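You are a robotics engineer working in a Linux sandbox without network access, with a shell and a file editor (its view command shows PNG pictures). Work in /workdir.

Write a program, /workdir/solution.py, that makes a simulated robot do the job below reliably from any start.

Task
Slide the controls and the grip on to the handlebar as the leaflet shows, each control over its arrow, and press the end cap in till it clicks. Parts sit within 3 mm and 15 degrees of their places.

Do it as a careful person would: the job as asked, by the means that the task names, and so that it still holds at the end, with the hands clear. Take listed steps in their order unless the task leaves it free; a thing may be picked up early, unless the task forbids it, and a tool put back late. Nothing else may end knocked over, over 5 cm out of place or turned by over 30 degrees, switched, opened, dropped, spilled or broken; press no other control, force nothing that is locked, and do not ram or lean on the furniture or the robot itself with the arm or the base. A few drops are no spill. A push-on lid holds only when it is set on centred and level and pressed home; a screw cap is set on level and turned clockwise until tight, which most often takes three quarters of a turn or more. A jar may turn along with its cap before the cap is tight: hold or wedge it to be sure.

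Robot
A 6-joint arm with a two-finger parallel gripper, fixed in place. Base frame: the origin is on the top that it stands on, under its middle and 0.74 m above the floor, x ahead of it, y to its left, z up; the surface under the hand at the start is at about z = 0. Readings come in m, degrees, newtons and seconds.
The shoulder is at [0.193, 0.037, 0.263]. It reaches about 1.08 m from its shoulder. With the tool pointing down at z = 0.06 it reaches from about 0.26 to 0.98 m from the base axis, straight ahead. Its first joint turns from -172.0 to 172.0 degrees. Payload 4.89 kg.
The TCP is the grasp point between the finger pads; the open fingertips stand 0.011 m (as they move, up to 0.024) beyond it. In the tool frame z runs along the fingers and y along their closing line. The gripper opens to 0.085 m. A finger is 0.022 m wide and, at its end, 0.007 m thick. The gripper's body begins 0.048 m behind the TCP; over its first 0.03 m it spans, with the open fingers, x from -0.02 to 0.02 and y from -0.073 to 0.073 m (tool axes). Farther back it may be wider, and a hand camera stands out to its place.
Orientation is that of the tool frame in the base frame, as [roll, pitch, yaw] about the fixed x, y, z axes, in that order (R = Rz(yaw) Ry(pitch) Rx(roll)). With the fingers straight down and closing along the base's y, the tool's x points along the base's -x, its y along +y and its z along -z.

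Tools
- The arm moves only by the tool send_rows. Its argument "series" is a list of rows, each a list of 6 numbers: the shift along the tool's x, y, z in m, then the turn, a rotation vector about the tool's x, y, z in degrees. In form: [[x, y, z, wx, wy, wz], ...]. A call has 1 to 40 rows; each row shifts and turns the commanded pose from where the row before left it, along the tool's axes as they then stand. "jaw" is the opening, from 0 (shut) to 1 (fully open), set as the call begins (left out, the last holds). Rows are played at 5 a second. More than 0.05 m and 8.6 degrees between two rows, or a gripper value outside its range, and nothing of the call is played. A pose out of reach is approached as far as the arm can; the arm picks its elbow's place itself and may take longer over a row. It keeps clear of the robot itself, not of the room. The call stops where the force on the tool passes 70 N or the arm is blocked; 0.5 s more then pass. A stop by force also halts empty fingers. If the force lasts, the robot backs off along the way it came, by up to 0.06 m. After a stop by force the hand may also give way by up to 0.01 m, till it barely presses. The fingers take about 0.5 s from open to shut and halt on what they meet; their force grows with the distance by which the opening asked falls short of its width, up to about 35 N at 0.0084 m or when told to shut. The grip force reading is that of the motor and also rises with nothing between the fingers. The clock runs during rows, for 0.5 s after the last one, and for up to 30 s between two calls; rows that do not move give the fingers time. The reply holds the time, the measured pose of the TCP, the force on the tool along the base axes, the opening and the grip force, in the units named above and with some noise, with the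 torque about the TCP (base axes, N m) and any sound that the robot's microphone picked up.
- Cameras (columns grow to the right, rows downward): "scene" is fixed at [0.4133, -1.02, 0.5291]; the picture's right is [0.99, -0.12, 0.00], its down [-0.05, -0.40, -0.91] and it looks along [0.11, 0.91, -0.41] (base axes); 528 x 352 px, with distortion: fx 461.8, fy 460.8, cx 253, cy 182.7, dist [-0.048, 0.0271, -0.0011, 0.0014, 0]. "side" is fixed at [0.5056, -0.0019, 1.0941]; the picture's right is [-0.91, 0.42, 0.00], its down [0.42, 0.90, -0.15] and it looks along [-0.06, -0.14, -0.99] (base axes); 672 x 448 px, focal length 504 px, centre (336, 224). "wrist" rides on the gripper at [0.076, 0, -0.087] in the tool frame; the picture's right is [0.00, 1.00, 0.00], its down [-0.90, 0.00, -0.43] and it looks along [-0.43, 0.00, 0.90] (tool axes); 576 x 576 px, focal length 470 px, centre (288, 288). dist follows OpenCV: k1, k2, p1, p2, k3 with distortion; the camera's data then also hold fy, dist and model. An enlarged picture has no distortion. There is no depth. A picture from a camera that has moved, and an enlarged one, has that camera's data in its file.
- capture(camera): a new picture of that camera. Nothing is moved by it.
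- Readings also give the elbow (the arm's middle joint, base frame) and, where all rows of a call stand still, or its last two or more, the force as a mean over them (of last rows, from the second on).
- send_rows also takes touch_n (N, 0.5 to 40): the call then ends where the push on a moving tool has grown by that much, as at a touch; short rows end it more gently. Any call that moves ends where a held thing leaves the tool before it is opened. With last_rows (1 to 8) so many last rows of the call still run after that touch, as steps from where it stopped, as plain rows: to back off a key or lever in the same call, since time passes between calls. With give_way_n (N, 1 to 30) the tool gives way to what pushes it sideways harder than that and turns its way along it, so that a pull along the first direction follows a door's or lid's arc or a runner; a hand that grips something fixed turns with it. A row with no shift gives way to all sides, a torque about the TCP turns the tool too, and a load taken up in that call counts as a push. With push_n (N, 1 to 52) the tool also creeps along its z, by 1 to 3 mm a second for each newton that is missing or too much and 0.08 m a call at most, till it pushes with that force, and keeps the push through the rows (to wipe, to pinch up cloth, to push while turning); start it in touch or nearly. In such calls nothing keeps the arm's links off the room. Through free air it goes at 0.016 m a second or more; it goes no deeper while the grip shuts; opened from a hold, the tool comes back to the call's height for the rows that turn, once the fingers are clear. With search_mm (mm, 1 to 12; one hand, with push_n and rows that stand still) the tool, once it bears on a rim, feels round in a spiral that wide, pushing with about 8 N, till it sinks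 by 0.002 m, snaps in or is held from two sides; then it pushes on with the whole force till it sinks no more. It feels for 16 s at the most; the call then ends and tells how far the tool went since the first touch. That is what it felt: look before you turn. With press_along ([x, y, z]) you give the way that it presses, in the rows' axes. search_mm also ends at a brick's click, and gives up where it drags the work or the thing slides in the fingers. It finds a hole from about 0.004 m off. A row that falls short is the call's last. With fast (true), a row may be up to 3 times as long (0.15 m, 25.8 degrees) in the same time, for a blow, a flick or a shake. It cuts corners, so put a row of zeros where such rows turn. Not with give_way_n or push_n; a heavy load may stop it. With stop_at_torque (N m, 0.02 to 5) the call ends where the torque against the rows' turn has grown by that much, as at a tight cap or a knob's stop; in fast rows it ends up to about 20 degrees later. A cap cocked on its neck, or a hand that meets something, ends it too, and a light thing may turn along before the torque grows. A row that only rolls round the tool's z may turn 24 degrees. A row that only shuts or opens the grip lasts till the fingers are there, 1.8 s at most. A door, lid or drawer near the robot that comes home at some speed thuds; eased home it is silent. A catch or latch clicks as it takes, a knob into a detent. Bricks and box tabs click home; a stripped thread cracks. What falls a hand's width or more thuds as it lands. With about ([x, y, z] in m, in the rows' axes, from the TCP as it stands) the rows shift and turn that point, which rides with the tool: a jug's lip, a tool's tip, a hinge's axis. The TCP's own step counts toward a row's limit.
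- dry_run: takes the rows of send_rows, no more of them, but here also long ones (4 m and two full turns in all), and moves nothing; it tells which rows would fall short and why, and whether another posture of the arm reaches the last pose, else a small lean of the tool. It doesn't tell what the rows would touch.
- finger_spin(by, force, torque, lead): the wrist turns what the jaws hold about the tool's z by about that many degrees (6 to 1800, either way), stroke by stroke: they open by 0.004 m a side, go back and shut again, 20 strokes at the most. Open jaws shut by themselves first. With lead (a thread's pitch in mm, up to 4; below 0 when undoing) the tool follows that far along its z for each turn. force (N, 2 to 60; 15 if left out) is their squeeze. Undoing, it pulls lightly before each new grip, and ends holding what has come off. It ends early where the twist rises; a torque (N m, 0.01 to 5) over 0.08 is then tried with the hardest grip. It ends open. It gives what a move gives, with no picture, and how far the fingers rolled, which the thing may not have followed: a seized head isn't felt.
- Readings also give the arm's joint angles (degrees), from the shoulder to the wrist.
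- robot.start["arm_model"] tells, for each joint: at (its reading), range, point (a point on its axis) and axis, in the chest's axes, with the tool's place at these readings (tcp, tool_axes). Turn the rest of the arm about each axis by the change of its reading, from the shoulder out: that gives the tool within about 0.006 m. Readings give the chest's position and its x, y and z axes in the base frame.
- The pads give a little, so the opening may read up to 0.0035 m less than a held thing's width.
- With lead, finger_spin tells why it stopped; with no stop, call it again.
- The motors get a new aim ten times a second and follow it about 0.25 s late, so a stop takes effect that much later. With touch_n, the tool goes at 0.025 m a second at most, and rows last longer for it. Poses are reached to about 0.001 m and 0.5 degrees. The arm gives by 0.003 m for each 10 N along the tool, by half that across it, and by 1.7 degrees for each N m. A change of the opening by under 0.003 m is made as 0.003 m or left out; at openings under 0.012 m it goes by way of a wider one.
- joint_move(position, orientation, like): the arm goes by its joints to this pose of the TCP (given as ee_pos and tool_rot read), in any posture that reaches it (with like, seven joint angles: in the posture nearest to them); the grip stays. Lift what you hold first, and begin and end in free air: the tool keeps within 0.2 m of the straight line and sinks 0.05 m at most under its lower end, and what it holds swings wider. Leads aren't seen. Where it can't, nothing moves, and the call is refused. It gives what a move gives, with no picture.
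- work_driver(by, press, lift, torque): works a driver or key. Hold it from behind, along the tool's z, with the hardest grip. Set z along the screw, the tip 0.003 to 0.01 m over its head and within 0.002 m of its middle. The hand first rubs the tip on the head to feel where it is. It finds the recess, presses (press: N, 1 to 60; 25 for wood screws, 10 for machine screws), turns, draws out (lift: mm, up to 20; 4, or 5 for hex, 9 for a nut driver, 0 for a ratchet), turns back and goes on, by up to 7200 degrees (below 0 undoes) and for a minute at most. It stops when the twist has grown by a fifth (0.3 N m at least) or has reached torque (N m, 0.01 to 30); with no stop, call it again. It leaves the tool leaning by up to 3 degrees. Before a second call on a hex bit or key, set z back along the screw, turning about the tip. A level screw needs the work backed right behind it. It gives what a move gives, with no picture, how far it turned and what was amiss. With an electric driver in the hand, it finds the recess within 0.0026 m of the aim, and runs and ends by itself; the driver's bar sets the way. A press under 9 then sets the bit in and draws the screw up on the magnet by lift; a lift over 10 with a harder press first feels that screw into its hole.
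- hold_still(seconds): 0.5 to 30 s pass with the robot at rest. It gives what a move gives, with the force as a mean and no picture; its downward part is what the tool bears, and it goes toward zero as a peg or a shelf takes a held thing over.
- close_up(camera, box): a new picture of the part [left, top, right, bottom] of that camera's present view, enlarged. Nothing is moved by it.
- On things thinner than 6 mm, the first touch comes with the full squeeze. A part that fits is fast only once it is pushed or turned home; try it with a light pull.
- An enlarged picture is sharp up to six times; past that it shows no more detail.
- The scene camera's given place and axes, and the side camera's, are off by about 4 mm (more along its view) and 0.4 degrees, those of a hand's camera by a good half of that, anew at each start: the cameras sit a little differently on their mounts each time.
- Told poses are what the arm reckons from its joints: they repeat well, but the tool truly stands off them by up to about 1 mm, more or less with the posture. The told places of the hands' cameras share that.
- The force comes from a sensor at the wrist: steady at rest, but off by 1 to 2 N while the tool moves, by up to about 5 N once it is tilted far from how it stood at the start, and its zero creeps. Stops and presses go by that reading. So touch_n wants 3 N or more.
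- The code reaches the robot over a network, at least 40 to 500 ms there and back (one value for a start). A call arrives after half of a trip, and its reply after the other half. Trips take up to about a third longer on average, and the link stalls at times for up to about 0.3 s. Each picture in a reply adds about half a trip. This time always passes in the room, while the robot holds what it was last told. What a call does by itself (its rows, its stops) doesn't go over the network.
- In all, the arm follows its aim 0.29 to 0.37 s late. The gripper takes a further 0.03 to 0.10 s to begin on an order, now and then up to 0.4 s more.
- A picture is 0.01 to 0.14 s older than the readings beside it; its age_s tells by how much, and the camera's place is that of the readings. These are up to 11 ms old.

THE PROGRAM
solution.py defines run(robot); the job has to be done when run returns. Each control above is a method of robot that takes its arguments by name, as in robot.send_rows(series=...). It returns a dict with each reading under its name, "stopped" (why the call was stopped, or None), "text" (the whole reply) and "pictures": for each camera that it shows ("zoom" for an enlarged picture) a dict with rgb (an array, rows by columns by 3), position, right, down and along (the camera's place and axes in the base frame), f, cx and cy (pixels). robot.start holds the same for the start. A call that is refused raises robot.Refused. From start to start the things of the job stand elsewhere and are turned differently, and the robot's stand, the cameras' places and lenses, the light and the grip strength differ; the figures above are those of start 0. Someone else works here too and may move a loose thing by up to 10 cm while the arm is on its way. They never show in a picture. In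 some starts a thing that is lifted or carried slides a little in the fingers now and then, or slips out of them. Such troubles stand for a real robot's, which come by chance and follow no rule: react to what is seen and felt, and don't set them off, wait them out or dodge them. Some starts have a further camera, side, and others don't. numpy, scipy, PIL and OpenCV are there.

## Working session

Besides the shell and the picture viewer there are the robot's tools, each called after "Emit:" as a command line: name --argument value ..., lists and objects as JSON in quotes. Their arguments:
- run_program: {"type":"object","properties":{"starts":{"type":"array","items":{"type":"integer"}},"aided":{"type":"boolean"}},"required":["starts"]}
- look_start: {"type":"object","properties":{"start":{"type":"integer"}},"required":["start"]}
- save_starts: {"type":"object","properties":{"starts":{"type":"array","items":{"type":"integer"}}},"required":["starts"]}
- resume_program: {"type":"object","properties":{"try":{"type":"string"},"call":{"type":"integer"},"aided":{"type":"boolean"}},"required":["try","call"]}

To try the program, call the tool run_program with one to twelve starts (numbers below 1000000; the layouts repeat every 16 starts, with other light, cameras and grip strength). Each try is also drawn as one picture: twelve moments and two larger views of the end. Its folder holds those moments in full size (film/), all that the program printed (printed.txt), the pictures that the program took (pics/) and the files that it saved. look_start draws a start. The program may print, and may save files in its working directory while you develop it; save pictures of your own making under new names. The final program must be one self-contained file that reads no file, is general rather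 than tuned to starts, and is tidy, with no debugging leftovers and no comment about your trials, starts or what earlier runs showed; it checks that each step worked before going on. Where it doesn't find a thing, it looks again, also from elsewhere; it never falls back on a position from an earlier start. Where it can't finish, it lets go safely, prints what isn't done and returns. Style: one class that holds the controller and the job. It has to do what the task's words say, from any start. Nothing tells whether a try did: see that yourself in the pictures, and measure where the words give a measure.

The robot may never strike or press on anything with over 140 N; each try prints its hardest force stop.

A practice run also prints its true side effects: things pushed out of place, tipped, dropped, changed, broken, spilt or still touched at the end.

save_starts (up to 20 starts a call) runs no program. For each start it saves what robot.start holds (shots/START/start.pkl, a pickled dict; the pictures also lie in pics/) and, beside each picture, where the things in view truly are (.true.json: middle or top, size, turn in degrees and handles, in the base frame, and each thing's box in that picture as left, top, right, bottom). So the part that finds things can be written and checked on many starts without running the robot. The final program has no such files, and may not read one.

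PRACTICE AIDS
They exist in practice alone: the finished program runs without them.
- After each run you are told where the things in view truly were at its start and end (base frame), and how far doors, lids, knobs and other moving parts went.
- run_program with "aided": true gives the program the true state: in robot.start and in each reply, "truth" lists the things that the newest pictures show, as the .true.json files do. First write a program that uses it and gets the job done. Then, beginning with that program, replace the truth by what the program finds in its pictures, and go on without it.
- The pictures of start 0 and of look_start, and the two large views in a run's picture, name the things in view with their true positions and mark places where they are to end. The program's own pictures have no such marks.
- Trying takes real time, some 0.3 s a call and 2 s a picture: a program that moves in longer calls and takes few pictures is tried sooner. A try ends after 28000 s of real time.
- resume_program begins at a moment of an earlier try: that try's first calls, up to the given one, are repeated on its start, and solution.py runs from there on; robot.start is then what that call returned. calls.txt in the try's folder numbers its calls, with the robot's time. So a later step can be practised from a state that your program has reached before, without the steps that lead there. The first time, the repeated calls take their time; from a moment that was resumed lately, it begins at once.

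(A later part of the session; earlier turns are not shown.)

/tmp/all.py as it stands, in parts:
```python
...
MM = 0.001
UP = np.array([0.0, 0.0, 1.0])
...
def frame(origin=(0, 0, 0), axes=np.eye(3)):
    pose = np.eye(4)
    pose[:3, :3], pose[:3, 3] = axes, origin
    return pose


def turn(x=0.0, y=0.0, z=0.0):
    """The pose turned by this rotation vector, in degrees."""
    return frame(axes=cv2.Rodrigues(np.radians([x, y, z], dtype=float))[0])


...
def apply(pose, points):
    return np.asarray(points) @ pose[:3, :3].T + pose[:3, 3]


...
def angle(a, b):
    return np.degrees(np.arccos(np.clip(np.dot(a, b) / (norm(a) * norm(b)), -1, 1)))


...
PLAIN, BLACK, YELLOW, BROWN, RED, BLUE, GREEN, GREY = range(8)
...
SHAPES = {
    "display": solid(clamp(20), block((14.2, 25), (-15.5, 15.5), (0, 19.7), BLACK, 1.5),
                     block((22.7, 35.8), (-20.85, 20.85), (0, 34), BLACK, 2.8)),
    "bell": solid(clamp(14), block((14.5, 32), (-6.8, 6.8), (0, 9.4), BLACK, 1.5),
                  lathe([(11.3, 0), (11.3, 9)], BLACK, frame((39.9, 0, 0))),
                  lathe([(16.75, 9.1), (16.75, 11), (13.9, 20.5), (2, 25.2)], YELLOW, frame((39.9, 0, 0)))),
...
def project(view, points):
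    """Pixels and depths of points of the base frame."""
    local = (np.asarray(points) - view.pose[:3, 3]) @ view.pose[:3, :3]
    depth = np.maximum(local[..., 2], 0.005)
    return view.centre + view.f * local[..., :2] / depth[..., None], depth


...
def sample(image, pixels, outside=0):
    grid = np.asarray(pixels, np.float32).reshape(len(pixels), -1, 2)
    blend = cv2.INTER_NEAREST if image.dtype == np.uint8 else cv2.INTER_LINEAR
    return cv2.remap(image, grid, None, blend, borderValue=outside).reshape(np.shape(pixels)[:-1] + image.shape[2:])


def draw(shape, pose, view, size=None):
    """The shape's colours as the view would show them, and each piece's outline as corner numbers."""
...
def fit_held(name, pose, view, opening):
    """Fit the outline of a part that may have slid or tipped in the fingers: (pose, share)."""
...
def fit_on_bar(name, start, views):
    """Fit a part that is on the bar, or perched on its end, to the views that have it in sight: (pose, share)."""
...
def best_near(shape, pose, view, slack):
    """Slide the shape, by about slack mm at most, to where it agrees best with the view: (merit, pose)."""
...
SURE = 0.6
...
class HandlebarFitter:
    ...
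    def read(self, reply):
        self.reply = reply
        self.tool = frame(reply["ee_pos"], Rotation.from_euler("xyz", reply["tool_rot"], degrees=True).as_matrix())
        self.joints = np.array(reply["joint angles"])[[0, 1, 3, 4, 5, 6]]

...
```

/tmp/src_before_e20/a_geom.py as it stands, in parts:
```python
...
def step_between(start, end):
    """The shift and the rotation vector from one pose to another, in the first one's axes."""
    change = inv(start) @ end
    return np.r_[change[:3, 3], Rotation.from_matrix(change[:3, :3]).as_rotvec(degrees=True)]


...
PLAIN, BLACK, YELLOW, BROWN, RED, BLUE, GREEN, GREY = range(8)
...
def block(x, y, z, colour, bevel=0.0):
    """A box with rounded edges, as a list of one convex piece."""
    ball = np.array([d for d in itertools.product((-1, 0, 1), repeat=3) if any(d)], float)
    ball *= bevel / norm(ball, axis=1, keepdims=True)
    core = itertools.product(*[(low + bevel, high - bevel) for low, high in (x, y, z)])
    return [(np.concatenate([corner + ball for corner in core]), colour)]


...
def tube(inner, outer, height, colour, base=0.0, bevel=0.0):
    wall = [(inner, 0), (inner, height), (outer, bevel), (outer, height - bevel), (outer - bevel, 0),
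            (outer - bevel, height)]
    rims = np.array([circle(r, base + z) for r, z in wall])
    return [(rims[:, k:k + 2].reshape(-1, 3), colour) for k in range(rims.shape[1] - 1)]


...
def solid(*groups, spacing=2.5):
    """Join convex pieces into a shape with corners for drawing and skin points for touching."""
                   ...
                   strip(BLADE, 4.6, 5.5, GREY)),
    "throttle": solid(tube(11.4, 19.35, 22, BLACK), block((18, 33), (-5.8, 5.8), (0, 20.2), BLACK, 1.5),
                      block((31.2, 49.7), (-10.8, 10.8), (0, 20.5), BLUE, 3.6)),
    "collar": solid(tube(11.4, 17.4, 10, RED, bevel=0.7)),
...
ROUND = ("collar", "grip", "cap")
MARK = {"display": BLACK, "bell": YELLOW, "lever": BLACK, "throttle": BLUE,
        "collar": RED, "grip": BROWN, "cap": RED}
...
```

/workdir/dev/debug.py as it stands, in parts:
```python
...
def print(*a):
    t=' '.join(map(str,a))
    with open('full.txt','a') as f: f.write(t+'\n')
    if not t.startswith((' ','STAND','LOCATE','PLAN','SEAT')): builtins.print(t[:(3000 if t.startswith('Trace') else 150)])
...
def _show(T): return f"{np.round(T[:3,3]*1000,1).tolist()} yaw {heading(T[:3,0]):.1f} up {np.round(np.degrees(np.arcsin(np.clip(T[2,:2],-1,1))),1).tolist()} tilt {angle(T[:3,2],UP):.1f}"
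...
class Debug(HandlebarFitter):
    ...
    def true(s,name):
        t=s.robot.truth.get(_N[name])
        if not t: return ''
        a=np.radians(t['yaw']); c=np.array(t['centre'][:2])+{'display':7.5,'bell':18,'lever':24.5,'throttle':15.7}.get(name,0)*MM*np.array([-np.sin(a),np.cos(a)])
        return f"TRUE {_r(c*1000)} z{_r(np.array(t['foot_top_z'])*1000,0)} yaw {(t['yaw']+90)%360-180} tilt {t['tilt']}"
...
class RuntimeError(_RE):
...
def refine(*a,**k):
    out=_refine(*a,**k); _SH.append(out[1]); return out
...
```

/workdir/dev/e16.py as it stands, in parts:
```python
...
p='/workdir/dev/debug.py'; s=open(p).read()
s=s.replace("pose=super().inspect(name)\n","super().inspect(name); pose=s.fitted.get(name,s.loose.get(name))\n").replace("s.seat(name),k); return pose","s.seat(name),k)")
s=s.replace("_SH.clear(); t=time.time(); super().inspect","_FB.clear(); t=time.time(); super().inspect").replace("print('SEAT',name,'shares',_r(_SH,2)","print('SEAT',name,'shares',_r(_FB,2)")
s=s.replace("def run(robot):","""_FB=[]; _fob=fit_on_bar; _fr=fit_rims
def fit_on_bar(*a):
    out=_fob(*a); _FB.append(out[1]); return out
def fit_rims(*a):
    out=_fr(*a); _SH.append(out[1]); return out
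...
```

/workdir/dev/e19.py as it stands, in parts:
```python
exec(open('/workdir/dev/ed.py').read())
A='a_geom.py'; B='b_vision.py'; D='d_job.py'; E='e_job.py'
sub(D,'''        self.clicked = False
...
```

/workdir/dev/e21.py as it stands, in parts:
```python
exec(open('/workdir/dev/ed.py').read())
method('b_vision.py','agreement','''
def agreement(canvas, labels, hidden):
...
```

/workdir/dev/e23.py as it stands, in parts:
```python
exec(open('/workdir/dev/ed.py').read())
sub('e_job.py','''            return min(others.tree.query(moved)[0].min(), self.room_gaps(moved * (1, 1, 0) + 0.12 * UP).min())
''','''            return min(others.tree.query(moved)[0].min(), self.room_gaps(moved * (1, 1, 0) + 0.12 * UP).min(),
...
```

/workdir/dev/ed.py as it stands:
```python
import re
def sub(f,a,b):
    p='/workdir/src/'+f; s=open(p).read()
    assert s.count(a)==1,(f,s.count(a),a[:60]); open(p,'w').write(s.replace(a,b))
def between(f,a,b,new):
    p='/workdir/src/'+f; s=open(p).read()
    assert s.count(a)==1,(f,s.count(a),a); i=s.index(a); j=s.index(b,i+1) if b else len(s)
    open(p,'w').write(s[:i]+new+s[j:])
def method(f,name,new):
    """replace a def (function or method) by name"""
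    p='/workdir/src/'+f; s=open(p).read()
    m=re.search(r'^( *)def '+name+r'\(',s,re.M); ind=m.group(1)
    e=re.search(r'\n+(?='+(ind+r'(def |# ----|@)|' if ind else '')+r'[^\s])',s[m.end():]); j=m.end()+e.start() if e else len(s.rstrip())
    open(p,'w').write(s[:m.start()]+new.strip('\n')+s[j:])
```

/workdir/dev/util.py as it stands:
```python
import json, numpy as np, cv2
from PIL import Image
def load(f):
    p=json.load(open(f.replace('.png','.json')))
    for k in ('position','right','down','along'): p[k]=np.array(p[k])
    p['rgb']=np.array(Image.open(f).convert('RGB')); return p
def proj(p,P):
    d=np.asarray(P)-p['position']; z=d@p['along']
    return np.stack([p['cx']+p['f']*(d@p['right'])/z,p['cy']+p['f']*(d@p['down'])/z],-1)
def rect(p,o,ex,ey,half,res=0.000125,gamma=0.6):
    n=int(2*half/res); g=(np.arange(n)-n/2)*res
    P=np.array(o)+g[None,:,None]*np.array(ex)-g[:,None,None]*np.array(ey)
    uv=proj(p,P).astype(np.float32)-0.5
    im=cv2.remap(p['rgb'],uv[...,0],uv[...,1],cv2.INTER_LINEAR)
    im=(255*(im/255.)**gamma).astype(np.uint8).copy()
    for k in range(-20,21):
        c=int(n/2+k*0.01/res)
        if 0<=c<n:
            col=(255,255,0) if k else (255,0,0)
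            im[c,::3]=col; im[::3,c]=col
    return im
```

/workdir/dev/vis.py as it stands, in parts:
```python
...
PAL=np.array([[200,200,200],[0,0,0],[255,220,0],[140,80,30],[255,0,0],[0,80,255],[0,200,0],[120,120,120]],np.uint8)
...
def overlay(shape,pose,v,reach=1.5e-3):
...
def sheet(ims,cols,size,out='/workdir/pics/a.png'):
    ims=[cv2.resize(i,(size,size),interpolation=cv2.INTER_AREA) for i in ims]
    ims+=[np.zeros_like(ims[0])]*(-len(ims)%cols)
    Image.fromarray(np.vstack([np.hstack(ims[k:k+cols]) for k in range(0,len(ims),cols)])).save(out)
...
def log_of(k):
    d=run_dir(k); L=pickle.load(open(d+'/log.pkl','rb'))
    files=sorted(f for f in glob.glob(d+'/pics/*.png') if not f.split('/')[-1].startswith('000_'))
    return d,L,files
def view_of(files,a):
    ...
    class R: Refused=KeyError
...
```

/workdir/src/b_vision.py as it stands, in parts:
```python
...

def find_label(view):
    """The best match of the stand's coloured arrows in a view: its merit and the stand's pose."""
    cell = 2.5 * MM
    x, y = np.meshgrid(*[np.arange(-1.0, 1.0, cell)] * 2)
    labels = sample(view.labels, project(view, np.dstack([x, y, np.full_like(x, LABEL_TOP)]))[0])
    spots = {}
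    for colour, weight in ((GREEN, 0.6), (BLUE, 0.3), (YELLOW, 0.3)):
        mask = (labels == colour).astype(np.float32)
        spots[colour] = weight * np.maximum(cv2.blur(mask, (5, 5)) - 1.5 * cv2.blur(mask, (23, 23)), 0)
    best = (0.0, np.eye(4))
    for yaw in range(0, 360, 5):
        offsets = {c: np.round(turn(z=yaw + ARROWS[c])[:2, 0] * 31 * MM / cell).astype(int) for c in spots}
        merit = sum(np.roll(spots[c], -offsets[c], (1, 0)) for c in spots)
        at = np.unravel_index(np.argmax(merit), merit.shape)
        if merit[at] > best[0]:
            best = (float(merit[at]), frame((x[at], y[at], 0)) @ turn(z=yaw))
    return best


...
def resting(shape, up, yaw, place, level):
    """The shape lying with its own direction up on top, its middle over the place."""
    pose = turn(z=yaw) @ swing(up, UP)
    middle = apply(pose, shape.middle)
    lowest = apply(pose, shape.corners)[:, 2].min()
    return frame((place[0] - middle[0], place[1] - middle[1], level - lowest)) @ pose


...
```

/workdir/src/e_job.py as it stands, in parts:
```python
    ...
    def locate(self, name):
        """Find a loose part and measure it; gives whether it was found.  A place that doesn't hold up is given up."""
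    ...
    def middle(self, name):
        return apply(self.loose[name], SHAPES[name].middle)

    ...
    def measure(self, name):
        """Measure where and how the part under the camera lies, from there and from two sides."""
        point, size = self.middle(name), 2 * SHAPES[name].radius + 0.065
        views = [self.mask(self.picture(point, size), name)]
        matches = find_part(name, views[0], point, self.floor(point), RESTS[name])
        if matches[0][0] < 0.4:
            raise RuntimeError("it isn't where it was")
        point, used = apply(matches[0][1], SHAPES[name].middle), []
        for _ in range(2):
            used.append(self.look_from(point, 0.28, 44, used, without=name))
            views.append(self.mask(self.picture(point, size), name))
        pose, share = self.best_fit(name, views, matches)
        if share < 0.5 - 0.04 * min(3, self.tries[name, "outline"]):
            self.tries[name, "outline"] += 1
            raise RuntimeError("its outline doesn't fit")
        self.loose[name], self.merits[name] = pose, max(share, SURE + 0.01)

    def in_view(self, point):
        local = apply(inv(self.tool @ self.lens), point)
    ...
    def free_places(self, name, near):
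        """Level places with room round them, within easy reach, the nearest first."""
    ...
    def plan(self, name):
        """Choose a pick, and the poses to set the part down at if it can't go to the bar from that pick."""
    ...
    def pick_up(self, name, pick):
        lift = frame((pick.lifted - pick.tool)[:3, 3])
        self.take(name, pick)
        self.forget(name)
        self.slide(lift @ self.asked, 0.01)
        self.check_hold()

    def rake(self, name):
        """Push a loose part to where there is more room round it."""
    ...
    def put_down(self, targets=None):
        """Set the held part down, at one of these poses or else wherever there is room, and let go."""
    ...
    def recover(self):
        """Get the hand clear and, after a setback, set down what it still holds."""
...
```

View /workdir/pics/a.png

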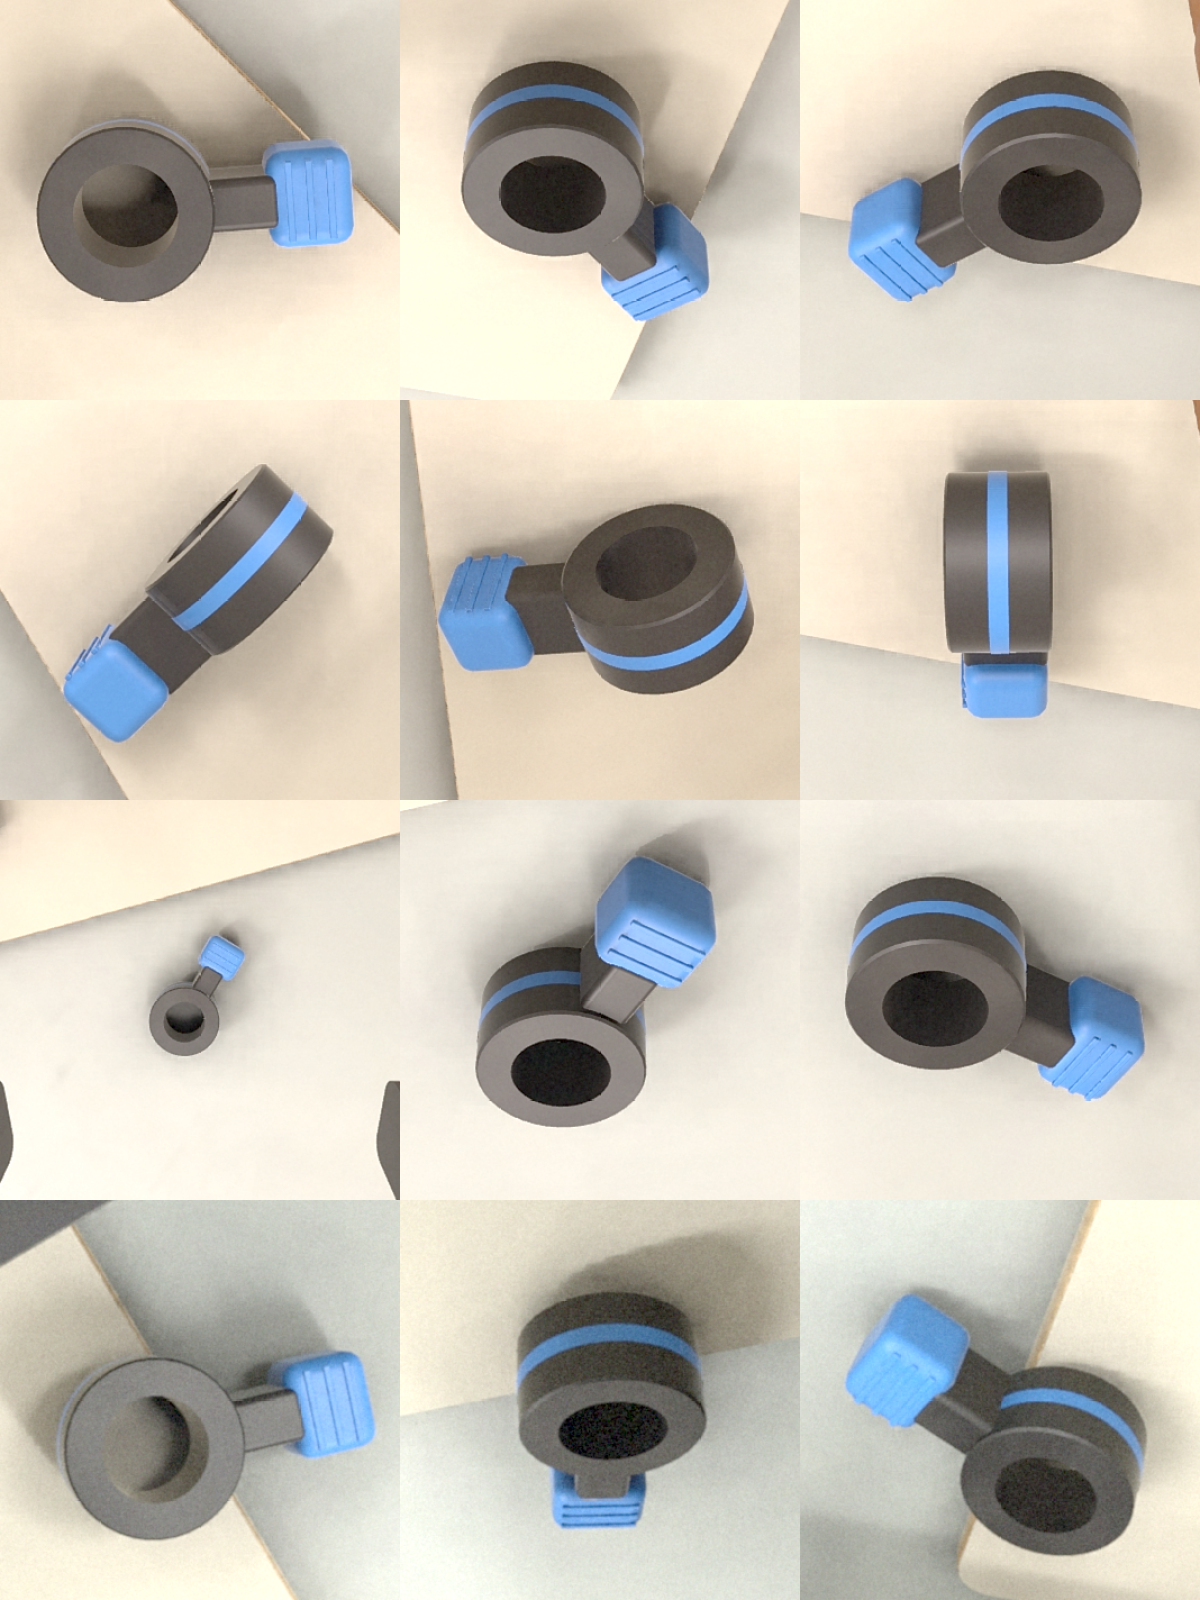

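```bash
cd /workdir; cat > dev/t37.py <<'E'
exec(open('/workdir/dev/vis.py').read())
def rib(pose,view,face):
    a,b=np.meshgrid(np.linspace(35.5,45.5,41),np.linspace(-5,5,21),indexing='ij')
    pts,n={'top':(np.dstack([a,b,0*a+20.5]),(0,0,1)),'bot':(np.dstack([a,b,0*a]),(0,0,-1)),'l':(np.dstack([a,0*a+10.8,b+10]),(0,1,0)),'r':(np.dstack([a,0*a-10.8,b+10]),(0,-1,0))}[face]
    P=apply(pose,pts*MM)
    if angle(pose[:3,:3]@n,view.pose[:3,3]-P[20,10])>62: return None
    px=project(view,P)[0]
    if np.mean(sample(view.labels,px)==BLUE)<.8: return None
    prof=np.log(sample(view.raw.astype(np.float32),px).mean(axis=(1,2))+5)
    return np.std(prof[4:-4]-(prof[:-8]+prof[8:])/2)
for d in sorted(glob.glob('/workdir/runs/03[013]_*')+glob.glob('/workdir/runs/02[67]_*')):
    d,L,files=log_of(d)
    for e in L:
        if e['kind']!='locate' or e['name']!='throttle': continue
        vs=[view_of(files,a) for a in e['views']]
        print(d[-11:],round(angle(e['pose'][:3,2],UP)),{f:[round(1000*float(r)) for v in vs if (r:=rib(e['pose'],v,f)) is not None] for f in('top','bot','l','r')})
E
python3 dev/t37.py
```

```text
026_start17 0 {'top': [84, 252, 51], 'bot': [], 'l': [], 'r': [8]}
026_start18 0 {'top': [58, 42, 228], 'bot': [], 'l': [], 'r': [5]}
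026_start20 0 {'top': [115, 101, 120], 'bot': [], 'l': [], 'r': [14]}
026_start20 0 {'top': [50, 98, 88], 'bot': [], 'l': [], 'r': [9]}
026_start20 0 {'top': [55, 70, 81], 'bot': [], 'l': [5], 'r': []}
026_start20 0 {'top': [49, 94, 135], 'bot': [], 'l': [], 'r': [8]}
027_start21 0 {'top': [72, 159, 146], 'bot': [], 'l': [11], 'r': []}
027_start24 13 {'top': [78, 82], 'bot': [], 'l': [16], 'r': []}
027_start25 0 {'top': [83, 41, 145], 'bot': [], 'l': [7], 'r': []}
027_start25 0 {'top': [145, 333, 147], 'bot': [], 'l': [], 'r': [10]}
027_start28 0 {'top': [116, 367, 100], 'bot': [], 'l': [], 'r': []}
027_start28 0 {'top': [88, 94, 148], 'bot': [], 'l': [], 'r': [14]}
030_start22 0 {'top': [68, 231, 136], 'bot': [], 'l': [], 'r': [12]}
030_start23 15 {'top': [140, 40, 221], 'bot': [], 'l': [], 'r': [8, 7]}
030_start26 9 {'top': [73, 102, 155], 'bot': [], 'l': [], 'r': [7]}
030_start27 0 {'top': [46, 107, 157], 'bot': [], 'l': [15], 'r': []}
030_start29 23 {'top': [121], 'bot': [], 'l': [10], 'r': []}
030_start32 0 {'top': [165, 312, 93], 'bot': [], 'l': [], 'r': [5]}
030_start32 0 {'top': [150, 316, 95], 'bot': [], 'l': [], 'r': [6]}
031_start30 0 {'top': [80, 124, 59], 'bot': [], 'l': [12], 'r': []}
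031_start31 0 {'top': [90, 249, 59], 'bot': [], 'l': [11], 'r': []}
031_start31 0 {'top': [40, 95, 138], 'bot': [], 'l': [], 'r': [13]}
031_start33 0 {'top': [66, 227, 44], 'bot': [], 'l': [], 'r': [5]}
031_start34 0 {'top': [53, 46, 232], 'bot': [], 'l': [], 'r': [8]}
031_start36 0 {'top': [115, 96, 107], 'bot': [], 'l': [], 'r': [9]}
031_start36 0 {'top': [57, 36, 92], 'bot': [], 'l': [], 'r': [10]}
033_start19 0 {'top': [99, 361, 52], 'bot': [], 'l': [8], 'r': []}
033_start37 0 {'top': [51, 213, 192], 'bot': [], 'l': [4], 'r': []}
033_start37 41 {'top': [42, 99, 54], 'bot': [], 'l': [5], 'r': []}
033_start37 0 {'top': [35, 191, 52], 'bot': [], 'l': [4], 'r': []}
033_start38 0 {'top': [56, 189, 169], 'bot': [], 'l': [], 'r': [6]}
033_start38 90 {'top': [70], 'bot': [], 'l': [2, 4, 4], 'r': []}
033_start38 0 {'top': [66, 299, 61], 'bot': [], 'l': [7], 'r': []}
033_start39 14 {'top': [108, 34], 'bot': [], 'l': [], 'r': [6]}
033_start39 91 {'top': [], 'bot': [14], 'l': [], 'r': [3, 4, 4]}
033_start39 90 {'top': [], 'bot': [10], 'l': [], 'r': [3, 4, 4]}
033_start39 0 {'top': [42, 101, 48], 'bot': [], 'l': [], 'r': [6]}
```

```bash
cd /workdir; cat > dev/e24.py <<'E'
exec(open('/workdir/dev/ed.py').read())
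sub('b_vision.py','''def find_label(view):''','''def ribs_show(pose, views):
    """Whether the throttle's paddle is ribbed on the face that is its top at this pose; None if that is out of sight."""
    x, y = np.meshgrid(np.linspace(35.5, 45.5, 41), np.linspace(-5, 5, 21), indexing="ij")
    face, ripples = apply(pose, np.dstack([x, y, np.full_like(x, 20.5)]) * MM), []
    for view in views:
        pixels = project(view, face)[0]
        facing = angle(pose[:3, 2], view.pose[:3, 3] - face[20, 10]) < 62
        if facing and np.mean(sample(view.labels, pixels) == BLUE) > 0.8:
            shade = np.log(sample(view.raw.astype(np.float32), pixels).mean(axis=(1, 2)) + 5)
            ripples.append(np.std(shade[4:-4] - (shade[:-8] + shade[8:]) / 2))
    return bool(max(ripples) > 0.028) if ripples else None


def ribs_on_top(pose, views):
    """The throttle's outline is nearly the same upside down; gives the one of the two poses that suits its ribs."""
    over = pose @ frame(22 * MM * UP) @ turn(x=180)
    top, bottom = ribs_show(pose, views), ribs_show(over, views)
    if top is False and bottom is None or bottom and not top:
        return refine(SHAPES["throttle"], over, views, (2, 2, 2, 3, 3, 3), (2.5, 1.5, 1, 0.7))[0]
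    return pose


def find_label(view):''')
sub('e_job.py','''            raise RuntimeError("its outline doesn't fit")
        self.loose[name], self.merits[name] = pose, max(share, SURE + 0.01)
''','''            raise RuntimeError("its outline doesn't fit")
        self.loose[name] = ribs_on_top(pose, views) if name == "throttle" else pose
        self.merits[name] = max(share, SURE + 0.01)
''')
E
python3 dev/e24.py
cat >> dev/debug.py <<'E'
_rot=ribs_on_top
def ribs_on_top(pose,views):
    out=_rot(pose,views); print('  RIBS',ribs_show(pose,views),'FLIPPED' if out is not pose else 'kept',_show(out)); return out
E
cat > dev/r2.py <<'E'
# practice only: turn the throttle over, and rake parts, before fitting them
def fit(s,name,_fit=Debug.fit):
    global ribs_on_top
    if name=='throttle' and name not in s.fitted:
        good=ribs_on_top
        ribs_on_top=lambda p,v: good(p,v)@frame(22*MM*UP)@turn(x=180)
        for _ in range(5):
            try:
                s.recover(); s.locate(name)
                if s.loose[name][2,2]>.9: break
                pick,tg=s.plan(name)
                if not tg: tg=[resting(SHAPES[name],UP,y,p,p[2]) for p in s.free_places(name,s.middle(name)) for y in range(0,360,20)]
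                s.pick_up(name,pick); s.put_down(tg)
            except RuntimeError as e: print('setup',e)
        ribs_on_top=good; print('SETUP done',s.true(name))
    if name in('bell','collar','lever') and name not in s.fitted:
        try: s.recover(); s.locate(name); print('RAKE test',s.true(name)); s.rake(name); print('RAKED',_show(s.loose[name]))
        except RuntimeError as e: print('setup',e)
    _fit(s,name)
Debug.fit=fit
E
bash dev/build.sh dev/r2.py
```

```text
1954 solution.py
```

Emit:
run_program --starts '[40,41]' --aided true

```text
start 40: the program ran to its end; ended at 1082 s after 506 calls; force stops 0; side effects: none; picture: runs/034_start40/film.png
truly, at the start (base frame, m): clip-on display middle [0.326, -0.103, 0.026], turned 132.0 degrees; bike bell middle [0.516, -0.417, 0.013], turned 121.0 degrees; cut-out brake lever middle [0.37, 0.04, 0.073], turned -88.0 degrees; blue paddle throttle middle [0.728, -0.442, 0.019], turned 61.0 degrees; grip collar middle [0.427, -0.089, 0.014], turned -111.0 degrees; rubber grip middle [0.829, -0.25, 0.016], turned -44.0 degrees; bar end cap middle [0.672, -0.202, 0.021], turned 70.0 degrees; handlebar stand middle [0.527, -0.194, 0.118], turned -45.0 degrees; handlebar kit board middle [0.52, -0.202, 0.005], turned -45.0 degrees
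truly, at the end (base frame, m): clip-on display middle [0.522, -0.2, 0.066], turned -45.0 degrees; bike bell middle [0.515, -0.182, 0.082], turned -135.0 degrees; cut-out brake lever middle [0.543, -0.177, 0.147], turned 134.0 degrees; blue paddle throttle middle [0.538, -0.206, 0.114], turned 45.0 degrees; grip collar middle [0.527, -0.195, 0.13], turned -19.0 degrees; rubber grip middle [0.527, -0.194, 0.18], turned 112.0 degrees; bar end cap middle [0.527, -0.195, 0.224], turned 174.0 degrees; handlebar stand middle [0.527, -0.195, 0.118], turned -45.0 degrees; handlebar kit board middle [0.52, -0.202, 0.005], turned -45.0 degrees; handlebar leaflet middle [0.513, 0.153, 0.133], turned -42.0 degrees
RAKE test TRUE [500.6, -426.3] z[0.0, 26.0] yaw 31.0 tilt 0
RAKED [490.5, -488.6, 0.4] yaw 31.7 up [-0.0, 0.0] tilt 0.0
RAKE test TRUE [394.5, 40.9] z[9.0, 138.0] yaw -178.0 tilt 0
RAKED [344.7, 1.8, 9.1] yaw -177.7 up [-0.0, 0.0] tilt 0.0
SETUP done TRUE [621.7, -372.0] z[9.0, 31.0] yaw -180.0 tilt 180
throttle: the bar's end can't be seen past it
RAKE test TRUE [427.0, -89.0] z[9.0, 19.0] yaw 159.0 tilt 0
RAKED [368.9, -68.4, 9.6] yaw 5.2 up [-0.0, -0.0] tilt 0.0
cap: the arm didn't arrive (stopped in row 6: the held thing left the tool; the commanded pose is now the measured one)
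All parts are at their places.
END real 1383 cpu 109 calls 506 pictures 144 sim 1081.3

start 41: the program ran to its end; ended at 1028 s after 487 calls; force stops 0; side effects: none; picture: runs/034_start41/film.png
truly, at the start (base frame, m): clip-on display middle [0.614, -0.255, 0.026], turned 60.0 degrees; bike bell middle [0.318, -0.18, 0.018], turned 154.0 degrees; cut-out brake lever middle [0.722, -0.383, 0.073], turned -19.0 degrees; blue paddle throttle middle [0.174, -0.213, 0.02], turned 32.0 degrees; grip collar middle [0.358, -0.451, 0.012], turned 56.0 degrees; rubber grip middle [0.187, -0.331, 0.054], turned -108.0 degrees; bar end cap middle [0.435, -0.478, 0.012], turned -180.0 degrees; handlebar stand middle [0.44, -0.335, 0.118], turned -180.0 degrees; handlebar kit board middle [0.44, -0.325, 0.005], turned -180.0 degrees; handlebar leaflet middle [0.705, -0.568, 0.133], turned 179.0 degrees
truly, at the end (base frame, m): clip-on display middle [0.44, -0.327, 0.066], turned -180.0 degrees; bike bell middle [0.457, -0.335, 0.082], turned 91.0 degrees; cut-out brake lever middle [0.442, -0.361, 0.147], turned 0.0 degrees; blue paddle throttle middle [0.531, -0.144, 0.035], turned 90.0 degrees; grip collar middle [0.358, -0.451, 0.012], turned 55.0 degrees; rubber grip middle [0.187, -0.331, 0.054], turned -108.0 degrees; bar end cap middle [0.435, -0.478, 0.012], turned -180.0 degrees; handlebar stand middle [0.44, -0.335, 0.118], turned -180.0 degrees; handlebar kit board middle [0.44, -0.325, 0.005], turned -180.0 degrees
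display: the arm didn't arrive (stopped in row 19: the held thing left the tool; the commanded pose is now the measured one)
RAKE test TRUE [310.4, -196.3] z[-2.0, 38.0] yaw 65.0 tilt 9
setup the hand can't get at it
RAKE test TRUE [730.0, -359.8] z[9.0, 138.0] yaw -109.0 tilt 0
RAKED [729.0, -368.5, 8.2] yaw -108.8 up [0.0, -0.0] tilt 0.0
SETUP done TRUE [540.0, -135.9] z[0.0, 22.0] yaw -140.0 tilt 180
throttle: it isn't where it was
Not done: the throttle isn't at its place: it isn't to be seen; not on the bar: throttle, collar, grip, cap
END real 1303 cpu 164 calls 487 pictures 188 sim 1028.1
```

```bash
cd /workdir; for s in 40 41; do echo == $s; awk '/RAKE test/{p=1} p' runs/034_start$s/full.txt | grep -E '^(LOCATE|RAKE|PLAN thr|SETUP|  RIBS|throttle|  SPOT|  LOST)' | sed -E 's/q \[[^]]*\] //' | cut -c1-160 | head -40; done; awk '/RAKE test TRUE \[730/,/RAKED/' runs/034_start41/full.txt | cut -c1-130
```

```text
== 40
RAKE test TRUE [500.6, -426.3] z[0.0, 26.0] yaw 31.0 tilt 0
RAKED [490.5, -488.6, 0.4] yaw 31.7 up [-0.0, 0.0] tilt 0.0
  SPOT bell 0.82 [526.9, -467.8, 0.0] yaw 75.0 up [0.0, 0.0] tilt 0.0 TRUE [525.3, -468.4] z[0.0, 26.0] yaw 75.0 tilt 0
LOCATE bell merit 0.85 share 0.63 [526.1, -468.2, 0.1] yaw 75.6 up [-0.0, -0.0] tilt 0.0 TRUE [525.3, -468.4] z[0.0, 26.0] yaw 75.0 tilt 0 (0.3s)
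LOCATE lever merit 0.85 share 0.64 [394.1, 42.9, 9.1] yaw -177.7 up [-0.0, 0.0] tilt 0.0 TRUE [394.5, 40.9] z[9.0, 138.0] yaw -178.0 tilt 0 (0.3s)
RAKE test TRUE [394.5, 40.9] z[9.0, 138.0] yaw -178.0 tilt 0
RAKED [344.7, 1.8, 9.1] yaw -177.7 up [-0.0, 0.0] tilt 0.0
  SPOT lever 0.86 [328.4, -12.0, 9.0] yaw 105.0 up [0.0, 0.0] tilt 0.0 TRUE [323.7, -13.0] z[9.0, 138.0] yaw 101.0 tilt 0
LOCATE lever merit 0.84 share 0.62 [326.6, -13.1, 8.8] yaw 101.6 up [0.0, -0.0] tilt 0.0 TRUE [323.7, -13.0] z[9.0, 138.0] yaw 101.0 tilt 0 (0.3s)
LOCATE throttle merit 0.83 share 0.70 [714.3, -433.5, 12.4] yaw -28.1 up [-12.6, 2.9] tilt 13.0 TRUE [715.3, -434.4] z[0.0, 38.0] yaw -29.0 tilt 12 (1.0s)
  RIBS True kept [714.3, -433.5, 12.4] yaw -28.1 up [-12.6, 2.9] tilt 13.0
PLAN throttle cost -19.7 lean -10 az -160 w 38.7 open 55 RESTAGE (11.1s)
LOCATE throttle merit 0.44 share 0.78 [615.4, -370.7, 59.8] yaw -146.4 up [-89.4, 0.3] tilt 89.5 TRUE [619.7, -371.0] z[9.0, 79.0] yaw -180.0 tilt 90 (1.2s)
  RIBS None kept [615.4, -370.7, 59.8] yaw -146.4 up [-89.4, 0.3] tilt 89.5
PLAN throttle cost -12.4 lean -42 az -160 w 38.7 open 55 direct (5.1s)
LOCATE throttle merit 0.90 share 0.67 [590.6, -371.8, 31.3] yaw 0.3 up [0.6, 1.6] tilt 178.3 TRUE [621.7, -372.0] z[9.0, 31.0] yaw -180.0 tilt 180 (0.8s)
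  RIBS None kept [590.6, -371.8, 31.3] yaw 0.3 up [0.6, 1.6] tilt 178.3
SETUP done TRUE [621.7, -372.0] z[9.0, 31.0] yaw -180.0 tilt 180
LOCATE throttle merit 0.89 share 0.70 [591.1, -371.5, 31.6] yaw 0.2 up [0.8, 0.8] tilt 178.9 TRUE [621.7, -372.0] z[9.0, 31.0] yaw -180.0 tilt 180 (1.1s)
  RIBS None kept [591.1, -371.5, 31.6] yaw 0.2 up [0.8, 0.8] tilt 178.9
PLAN throttle cost -18.2 lean 46 az -160 w 38.7 open 55 RESTAGE (9.9s)
LOCATE throttle merit 0.40 share 0.86 [595.6, -370.4, 59.8] yaw -22.8 up [-89.7, -0.1] tilt 89.7 TRUE [590.3, -370.0] z[9.0, 79.0] yaw 0.0 tilt 90 (0.5s)
  RIBS None kept [595.6, -370.4, 59.8] yaw -22.8 up [-89.7, -0.1] tilt 89.7
PLAN throttle cost -12.4 lean -41 az -160 w 38.7 open 55 direct (5.0s)
throttle: the bar's end can't be seen past it
LOCATE throttle merit 0.89 share 0.69 [484.9, -437.5, 0.4] yaw 1.4 up [0.0, -0.0] tilt 0.0 TRUE [484.3, -437.3] z[0.0, 22.0] yaw 1.0 tilt 0 (1.0s)
  RIBS True kept [484.9, -437.5, 0.4] yaw 1.4 up [0.0, -0.0] tilt 0.0
PLAN throttle cost -17.1 lean 52 az -0 w 38.7 open 55 direct (4.8s)
LOCATE collar merit 0.81 share 0.82 [427.6, -89.6, 9.6] yaw 5.2 up [-0.0, -0.0] tilt 0.0 TRUE [427.0, -89.0] z[9.0, 19.0] yaw 159.0 tilt 0 (0.2s)
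RAKE test TRUE [427.0, -89.0] z[9.0, 19.0] yaw 159.0 tilt 0
RAKED [368.9, -68.4, 9.6] yaw 5.2 up [-0.0, -0.0] tilt 0.0
  SPOT collar 0.87 [359.5, -80.0, 9.0] yaw 0.0 up [0.0, 0.0] tilt 0.0 TRUE [360.0, -80.0] z[9.0, 19.0] yaw 173.0 tilt 0
LOCATE collar merit 0.81 share 0.82 [360.4, -80.1, 9.5] yaw -2.2 up [-0.0, -0.0] tilt 0.0 TRUE [360.0, -80.0] z[9.0, 19.0] yaw 173.0 tilt 0 (0.2s)
LOCATE grip merit 0.90 share 0.89 [798.8, -283.1, 17.9] yaw -33.0 up [87.4, -2.5] tilt 90.5 TRUE [829.0, -250.0] z[-5.0, 37.0] yaw -134.0 tilt 90 (0.1s)
LOCATE grip merit 0.77 share 0.87 [479.7, -456.0, 0.3] yaw -0.3 up [0.0, -0.0] tilt 0.0 TRUE [479.0, -456.0] z[0.0, 90.0] yaw 68.0 tilt 180 (0.1s)
LOCATE cap merit 0.96 share 0.76 [672.3, -202.4, 10.0] yaw -161.7 up [2.7, 1.5] tilt 3.1 TRUE [673.0, -202.0] z[9.0, 33.0] yaw -20.0 tilt 0 (0.6s)
  SPOT cap 0.88 [641.4, -206.6, 9.0] yaw 0.0 up [0.0, 0.0] tilt 0.0 TRUE [641.0, -206.0] z[9.0, 33.0] yaw 14.0 tilt 0
LOCATE cap merit 0.91 share 0.76 [641.1, -205.8, 10.0] yaw 5.5 up [-0.0, -0.0] tilt 0.0 TRUE [641.0, -206.0] z[9.0, 33.0] yaw 14.0 tilt 0 (0.7s)
== 41
RAKE test TRUE [310.4, -196.3] z[-2.0, 38.0] yaw 65.0 tilt 9
LOCATE bell merit 0.81 share 0.75 [309.7, -198.3, 7.2] yaw 64.0 up [-9.2, -4.3] tilt 10.2 TRUE [310.4, -196.3] z[-2.0, 38.0] yaw 65.0 tilt 9 (0.5s)
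LOCATE lever merit 0.83 share 0.70 [727.5, -359.3, 8.2] yaw -108.8 up [0.0, -0.0] tilt 0.0 TRUE [730.0, -359.8] z[9.0, 138.0] yaw -109.0 tilt 0 (0.4s)
RAKE test TRUE [730.0, -359.8] z[9.0, 138.0] yaw -109.0 tilt 0
RAKED [729.0, -368.5, 8.2] yaw -108.8 up [0.0, -0.0] tilt 0.0
LOCATE lever merit 0.87 share 0.70 [724.5, -351.9, 7.8] yaw -105.6 up [0.0, 0.0] tilt 0.0 TRUE [727.8, -351.4] z[9.0, 138.0] yaw -106.0 tilt 0 (0.3s)
LOCATE throttle merit 0.67 share 0.72 [166.0, -199.8, 8.0] yaw -57.6 up [0.0, 0.0] tilt 0.0 TRUE [165.7, -199.7] z[9.0, 31.0] yaw -58.0 tilt 0 (1.2s)
  RIBS True kept [166.0, -199.8, 8.0] yaw -57.6 up [0.0, 0.0] tilt 0.0
PLAN throttle cost -16.1 lean -45 az -20 w 38.7 open 55 RESTAGE (12.2s)
LOCATE throttle merit 0.82 share 0.71 [541.7, -143.7, -1.2] yaw 177.5 up [0.0, 0.0] tilt 0.0 TRUE [542.7, -143.8] z[0.0, 22.0] yaw 177.0 tilt 0 (1.1s)
  RIBS True kept [541.7, -143.7, -1.2] yaw 177.5 up [0.0, 0.0] tilt 0.0
PLAN throttle cost -16.0 lean 45 az -142 w 38.7 open 55 RESTAGE (9.1s)
LOCATE throttle merit 0.42 share 0.85 [541.9, -145.2, 49.6] yaw 7.1 up [-89.9, -0.0] tilt 90.1 TRUE [547.7, -145.8] z[0.0, 70.0] yaw 177.0 tilt 90 (0.9s)
  RIBS None kept [541.9, -145.2, 49.6] yaw 7.1 up [-89.9, -0.0] tilt 90.1
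PLAN throttle cost -17.2 lean -37 az -180 w 38.7 open 55 direct (5.3s)
LOCATE throttle merit 0.85 share 0.78 [516.1, -155.4, -0.7] yaw 40.1 up [2.0, -0.2] tilt 2.0 TRUE [540.0, -135.9] z[0.0, 22.0] yaw -140.0 tilt 180 (1.2s)
  RIBS False FLIPPED [515.6, -155.7, 21.0] yaw 40.2 up [0.3, 0.1] tilt 179.7
SETUP done TRUE [540.0, -135.9] z[0.0, 22.0] yaw -140.0 tilt 180
LOCATE throttle merit 0.85 share 0.79 [515.7, -156.0, 20.9] yaw 40.1 up [0.4, 0.2] tilt 179.6 TRUE [540.0, -135.9] z[0.0, 22.0] yaw -140.0 tilt 180 (1.1s)
  RIBS None kept [515.7, -156.0, 20.9] yaw 40.1 up [0.4, 0.2] tilt 179.6
PLAN throttle cost -16.0 lean 45 az -180 w 38.7 open 55 RESTAGE (9.6s)
throttle: it isn't where it was
RAKE test TRUE [730.0, -359.8] z[9.0, 138.0] yaw -109.0 tilt 0
    #148 t320 n4 {'jaw': 0.0} p[655.4, -312.4, 160.3] F[0.2, 0.2, -0.6] w0.0   
    #149 t324 n17  p[769.1, -403.8, 89.6] F[0.5, 1.0, -2.0] w0.0   
    #150 t328 n16 {'touch_n': 4.0} p[742.8, -418.4, 36.8] F[0.3, 1.4, -1.8] w0.0   
    #151 t330 n23 {'touch_n': 6.0} p[739.5, -399.7, 36.7] F[0.3, 0.9, -2.3] w0.0 STOP row 7: touch  
    #152 t331 n1  p[740.7, -406.9, 37.1] F[0.4, 1.6, -2.4] w0.0   
RAKED [729.0, -368.5, 8.2] yaw -108.8 up [0.0, -0.0] tilt 0.0
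```

```bash
cd /workdir; cat > dev/t38.py <<'E'
exec(open('/workdir/dev/vis.py').read())
ims=[]; sh=SHAPES['throttle']
for d in sorted(glob.glob('/workdir/runs/034_*')):
    d,L,files=log_of(d)
    for e in L:
        if e['kind']!='locate' or e['name']!='throttle' or abs(e['pose'][2,2])>.5: continue
        vs=[view_of(files,a) for a in e['views']]; v=vs[0]
        print([round(best_near(sh,e['pose'],v,5)[0],2) for v in vs],round(refine(sh,e['pose'],vs,(3,3,3,5,5,5),(2.5,1.5,1,.7))[1],2))
        s=np.s_[130:-130,130:-130]
        ims+=[overlay(sh,e['pose'],v)[s],PAL[v.labels][s],PAL[draw(sh,e['pose'],v)[0]][s],overlay(sh,e['pose'],vs[1])]
sheet(ims[:12],4,380)
E
python3 dev/t38.py
```

```text
[0.44, 0.68, 0.69] 0.8
[0.4, 0.66, 0.72] 0.88
[0.44, 0.57, 0.72] 0.87
```

View /workdir/pics/a.png

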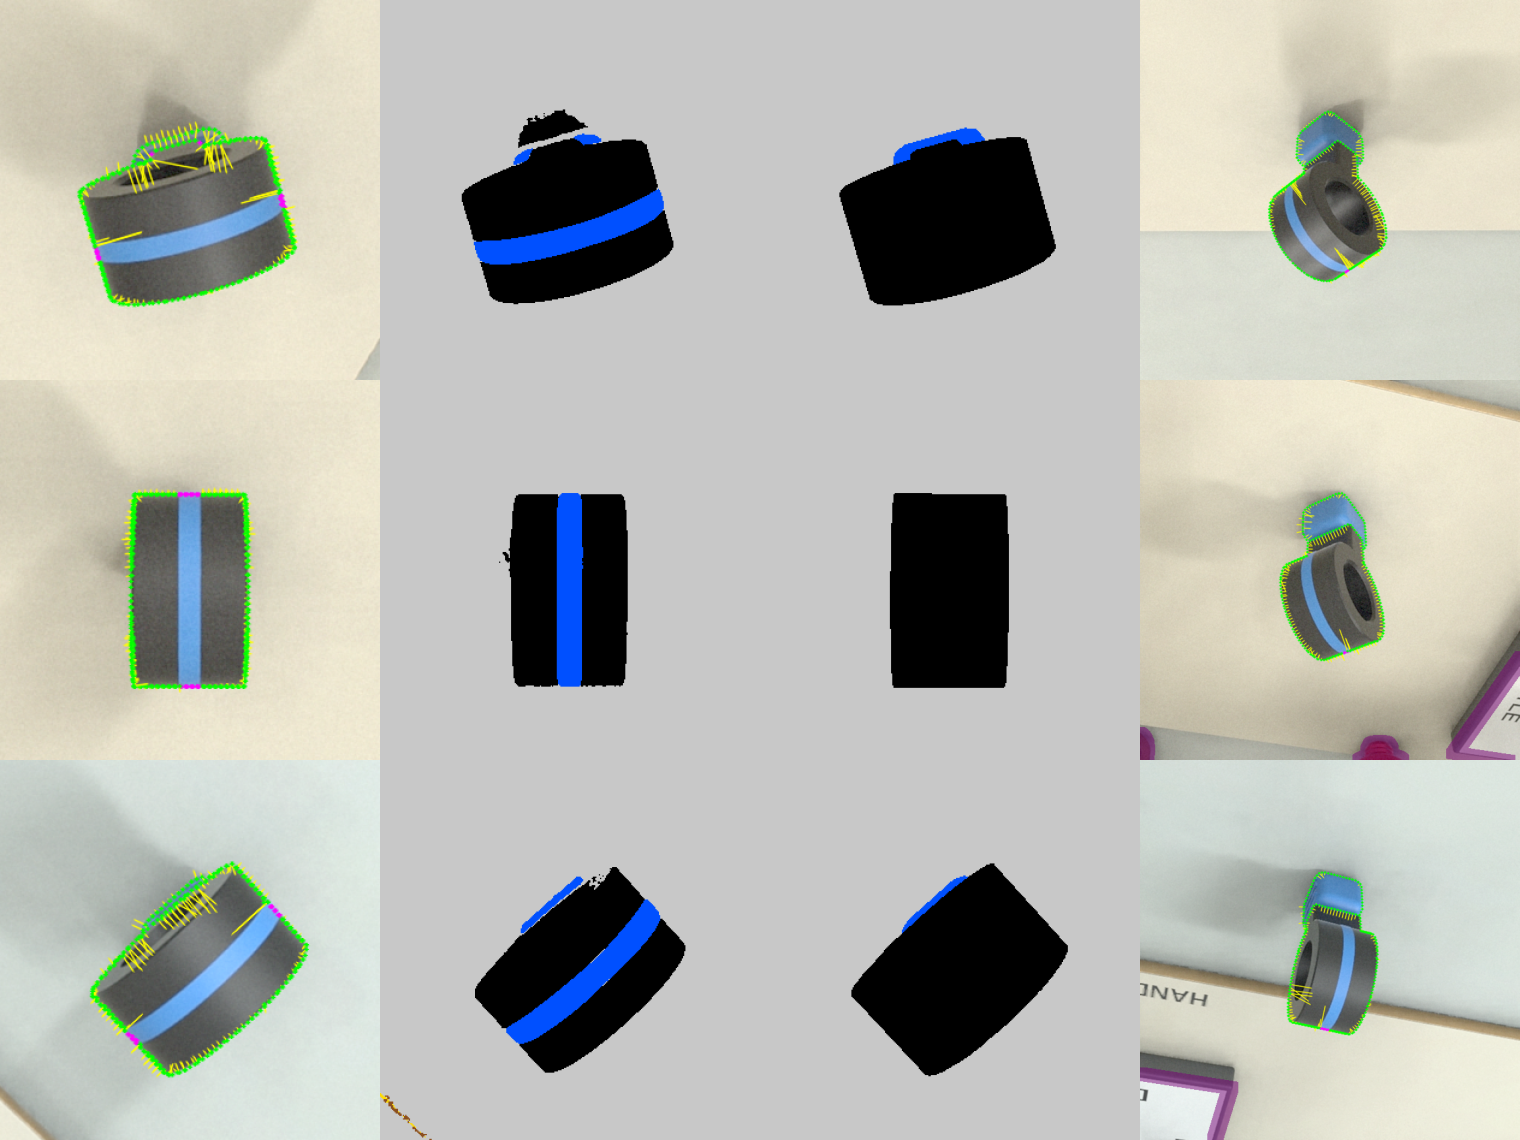

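```bash
cd /workdir; cat > dev/t39.py <<'E'
exec(open('/workdir/dev/vis.py').read())
sh=SHAPES['throttle']; R={'locate':[],'hold':[],'seat':[],'near':[]}
for d in sorted(glob.glob('/workdir/runs/03[0134]_*')):
    d,L,files=log_of(d)
    for e in L:
        if e['name']!='throttle' or e['kind'] not in R or not e['views']: continue
        vs=[view_of(files,a) for a in e['views']]; v=vs[0]
        if e['kind']=='locate':
            p,s,_=refine(sh,e['pose'],vs,(3,3,3,5,5,5),(2.5,1.5,1,.7)); m=best_near(sh,e['pose'],v,5)[0]
        elif e['kind']=='hold': p,s=fit_held('throttle',e['before'],v,.0387); m=0
        elif e['kind']=='near': p,s,_=refine(sh,e['pose'],[v],(3,3,.15,.2,.2,4),(3,2,1.2,.8)); m=0
        else: p,s=fit_on_bar('throttle',e['pose'],vs); m=0
        st=step_between(e['pose'],p); R[e['kind']].append([m,s,norm(st[:3])*1000,norm(st[3:])])
for k,r in R.items():
    r=np.array(r); print(k,len(r),'min',r.min(0).round(2),'med',np.median(r,0).round(2),'max',r.max(0).round(2))
E
python3 dev/t39.py; python3 - <<'E'
exec(open('/workdir/dev/ed.py').read())
sub('a_geom.py','''solid(tube(11.4, 19.35, 22, BLACK), block((18, 33), (-5.8, 5.8), (0, 20.2), BLACK, 1.5),
''','''solid(tube(11.4, 19.35, 22, BLACK), tube(19.3, 19.4, 4.4, BLUE, 8.8),
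                      block((18, 33), (-5.8, 5.8), (0, 20.2), BLACK, 1.5),
''')
sub('a_geom.py','"throttle": BLUE,','"throttle": BLACK,')
E
python3 dev/t39.py; python3 dev/t38.py
```

```text
locate 36 min [0.4  0.63 0.   0.  ] med [0.88 0.71 0.08 0.25] max [0.92 0.88 0.69 2.48]
hold 49 min [0.   0.62 0.   0.  ] med [0.   0.87 0.   0.  ] max [0. 1. 0. 0.]
seat 46 min [0.   0.   0.01 0.01] med [0.   0.82 0.08 0.26] max [0.   0.88 6.07 6.18]
near 34 min [0.   0.57 0.13 0.03] med [0.   0.69 0.59 0.24] max [0.   0.85 1.25 0.68]
locate 36 min [0.6  0.6  0.08 0.07] med [0.84 0.68 0.26 0.49] max [0.94 0.88 0.79 2.36]
hold 49 min [0.   0.67 0.02 0.04] med [0.   0.83 0.15 0.44] max [ 0.    0.99 22.01 11.17]
seat 46 min [0.   0.01 0.05 0.14] med [0.   0.81 0.29 0.79] max [0.   0.86 3.38 7.4 ]
near 34 min [0.   0.57 0.15 0.1 ] med [0.   0.7  0.56 0.26] max [0.   0.89 1.2  1.22]
[0.85, 0.86, 0.86] 0.83
[0.94, 0.88, 0.88] 0.87
[0.88, 0.83, 0.88] 0.88
```

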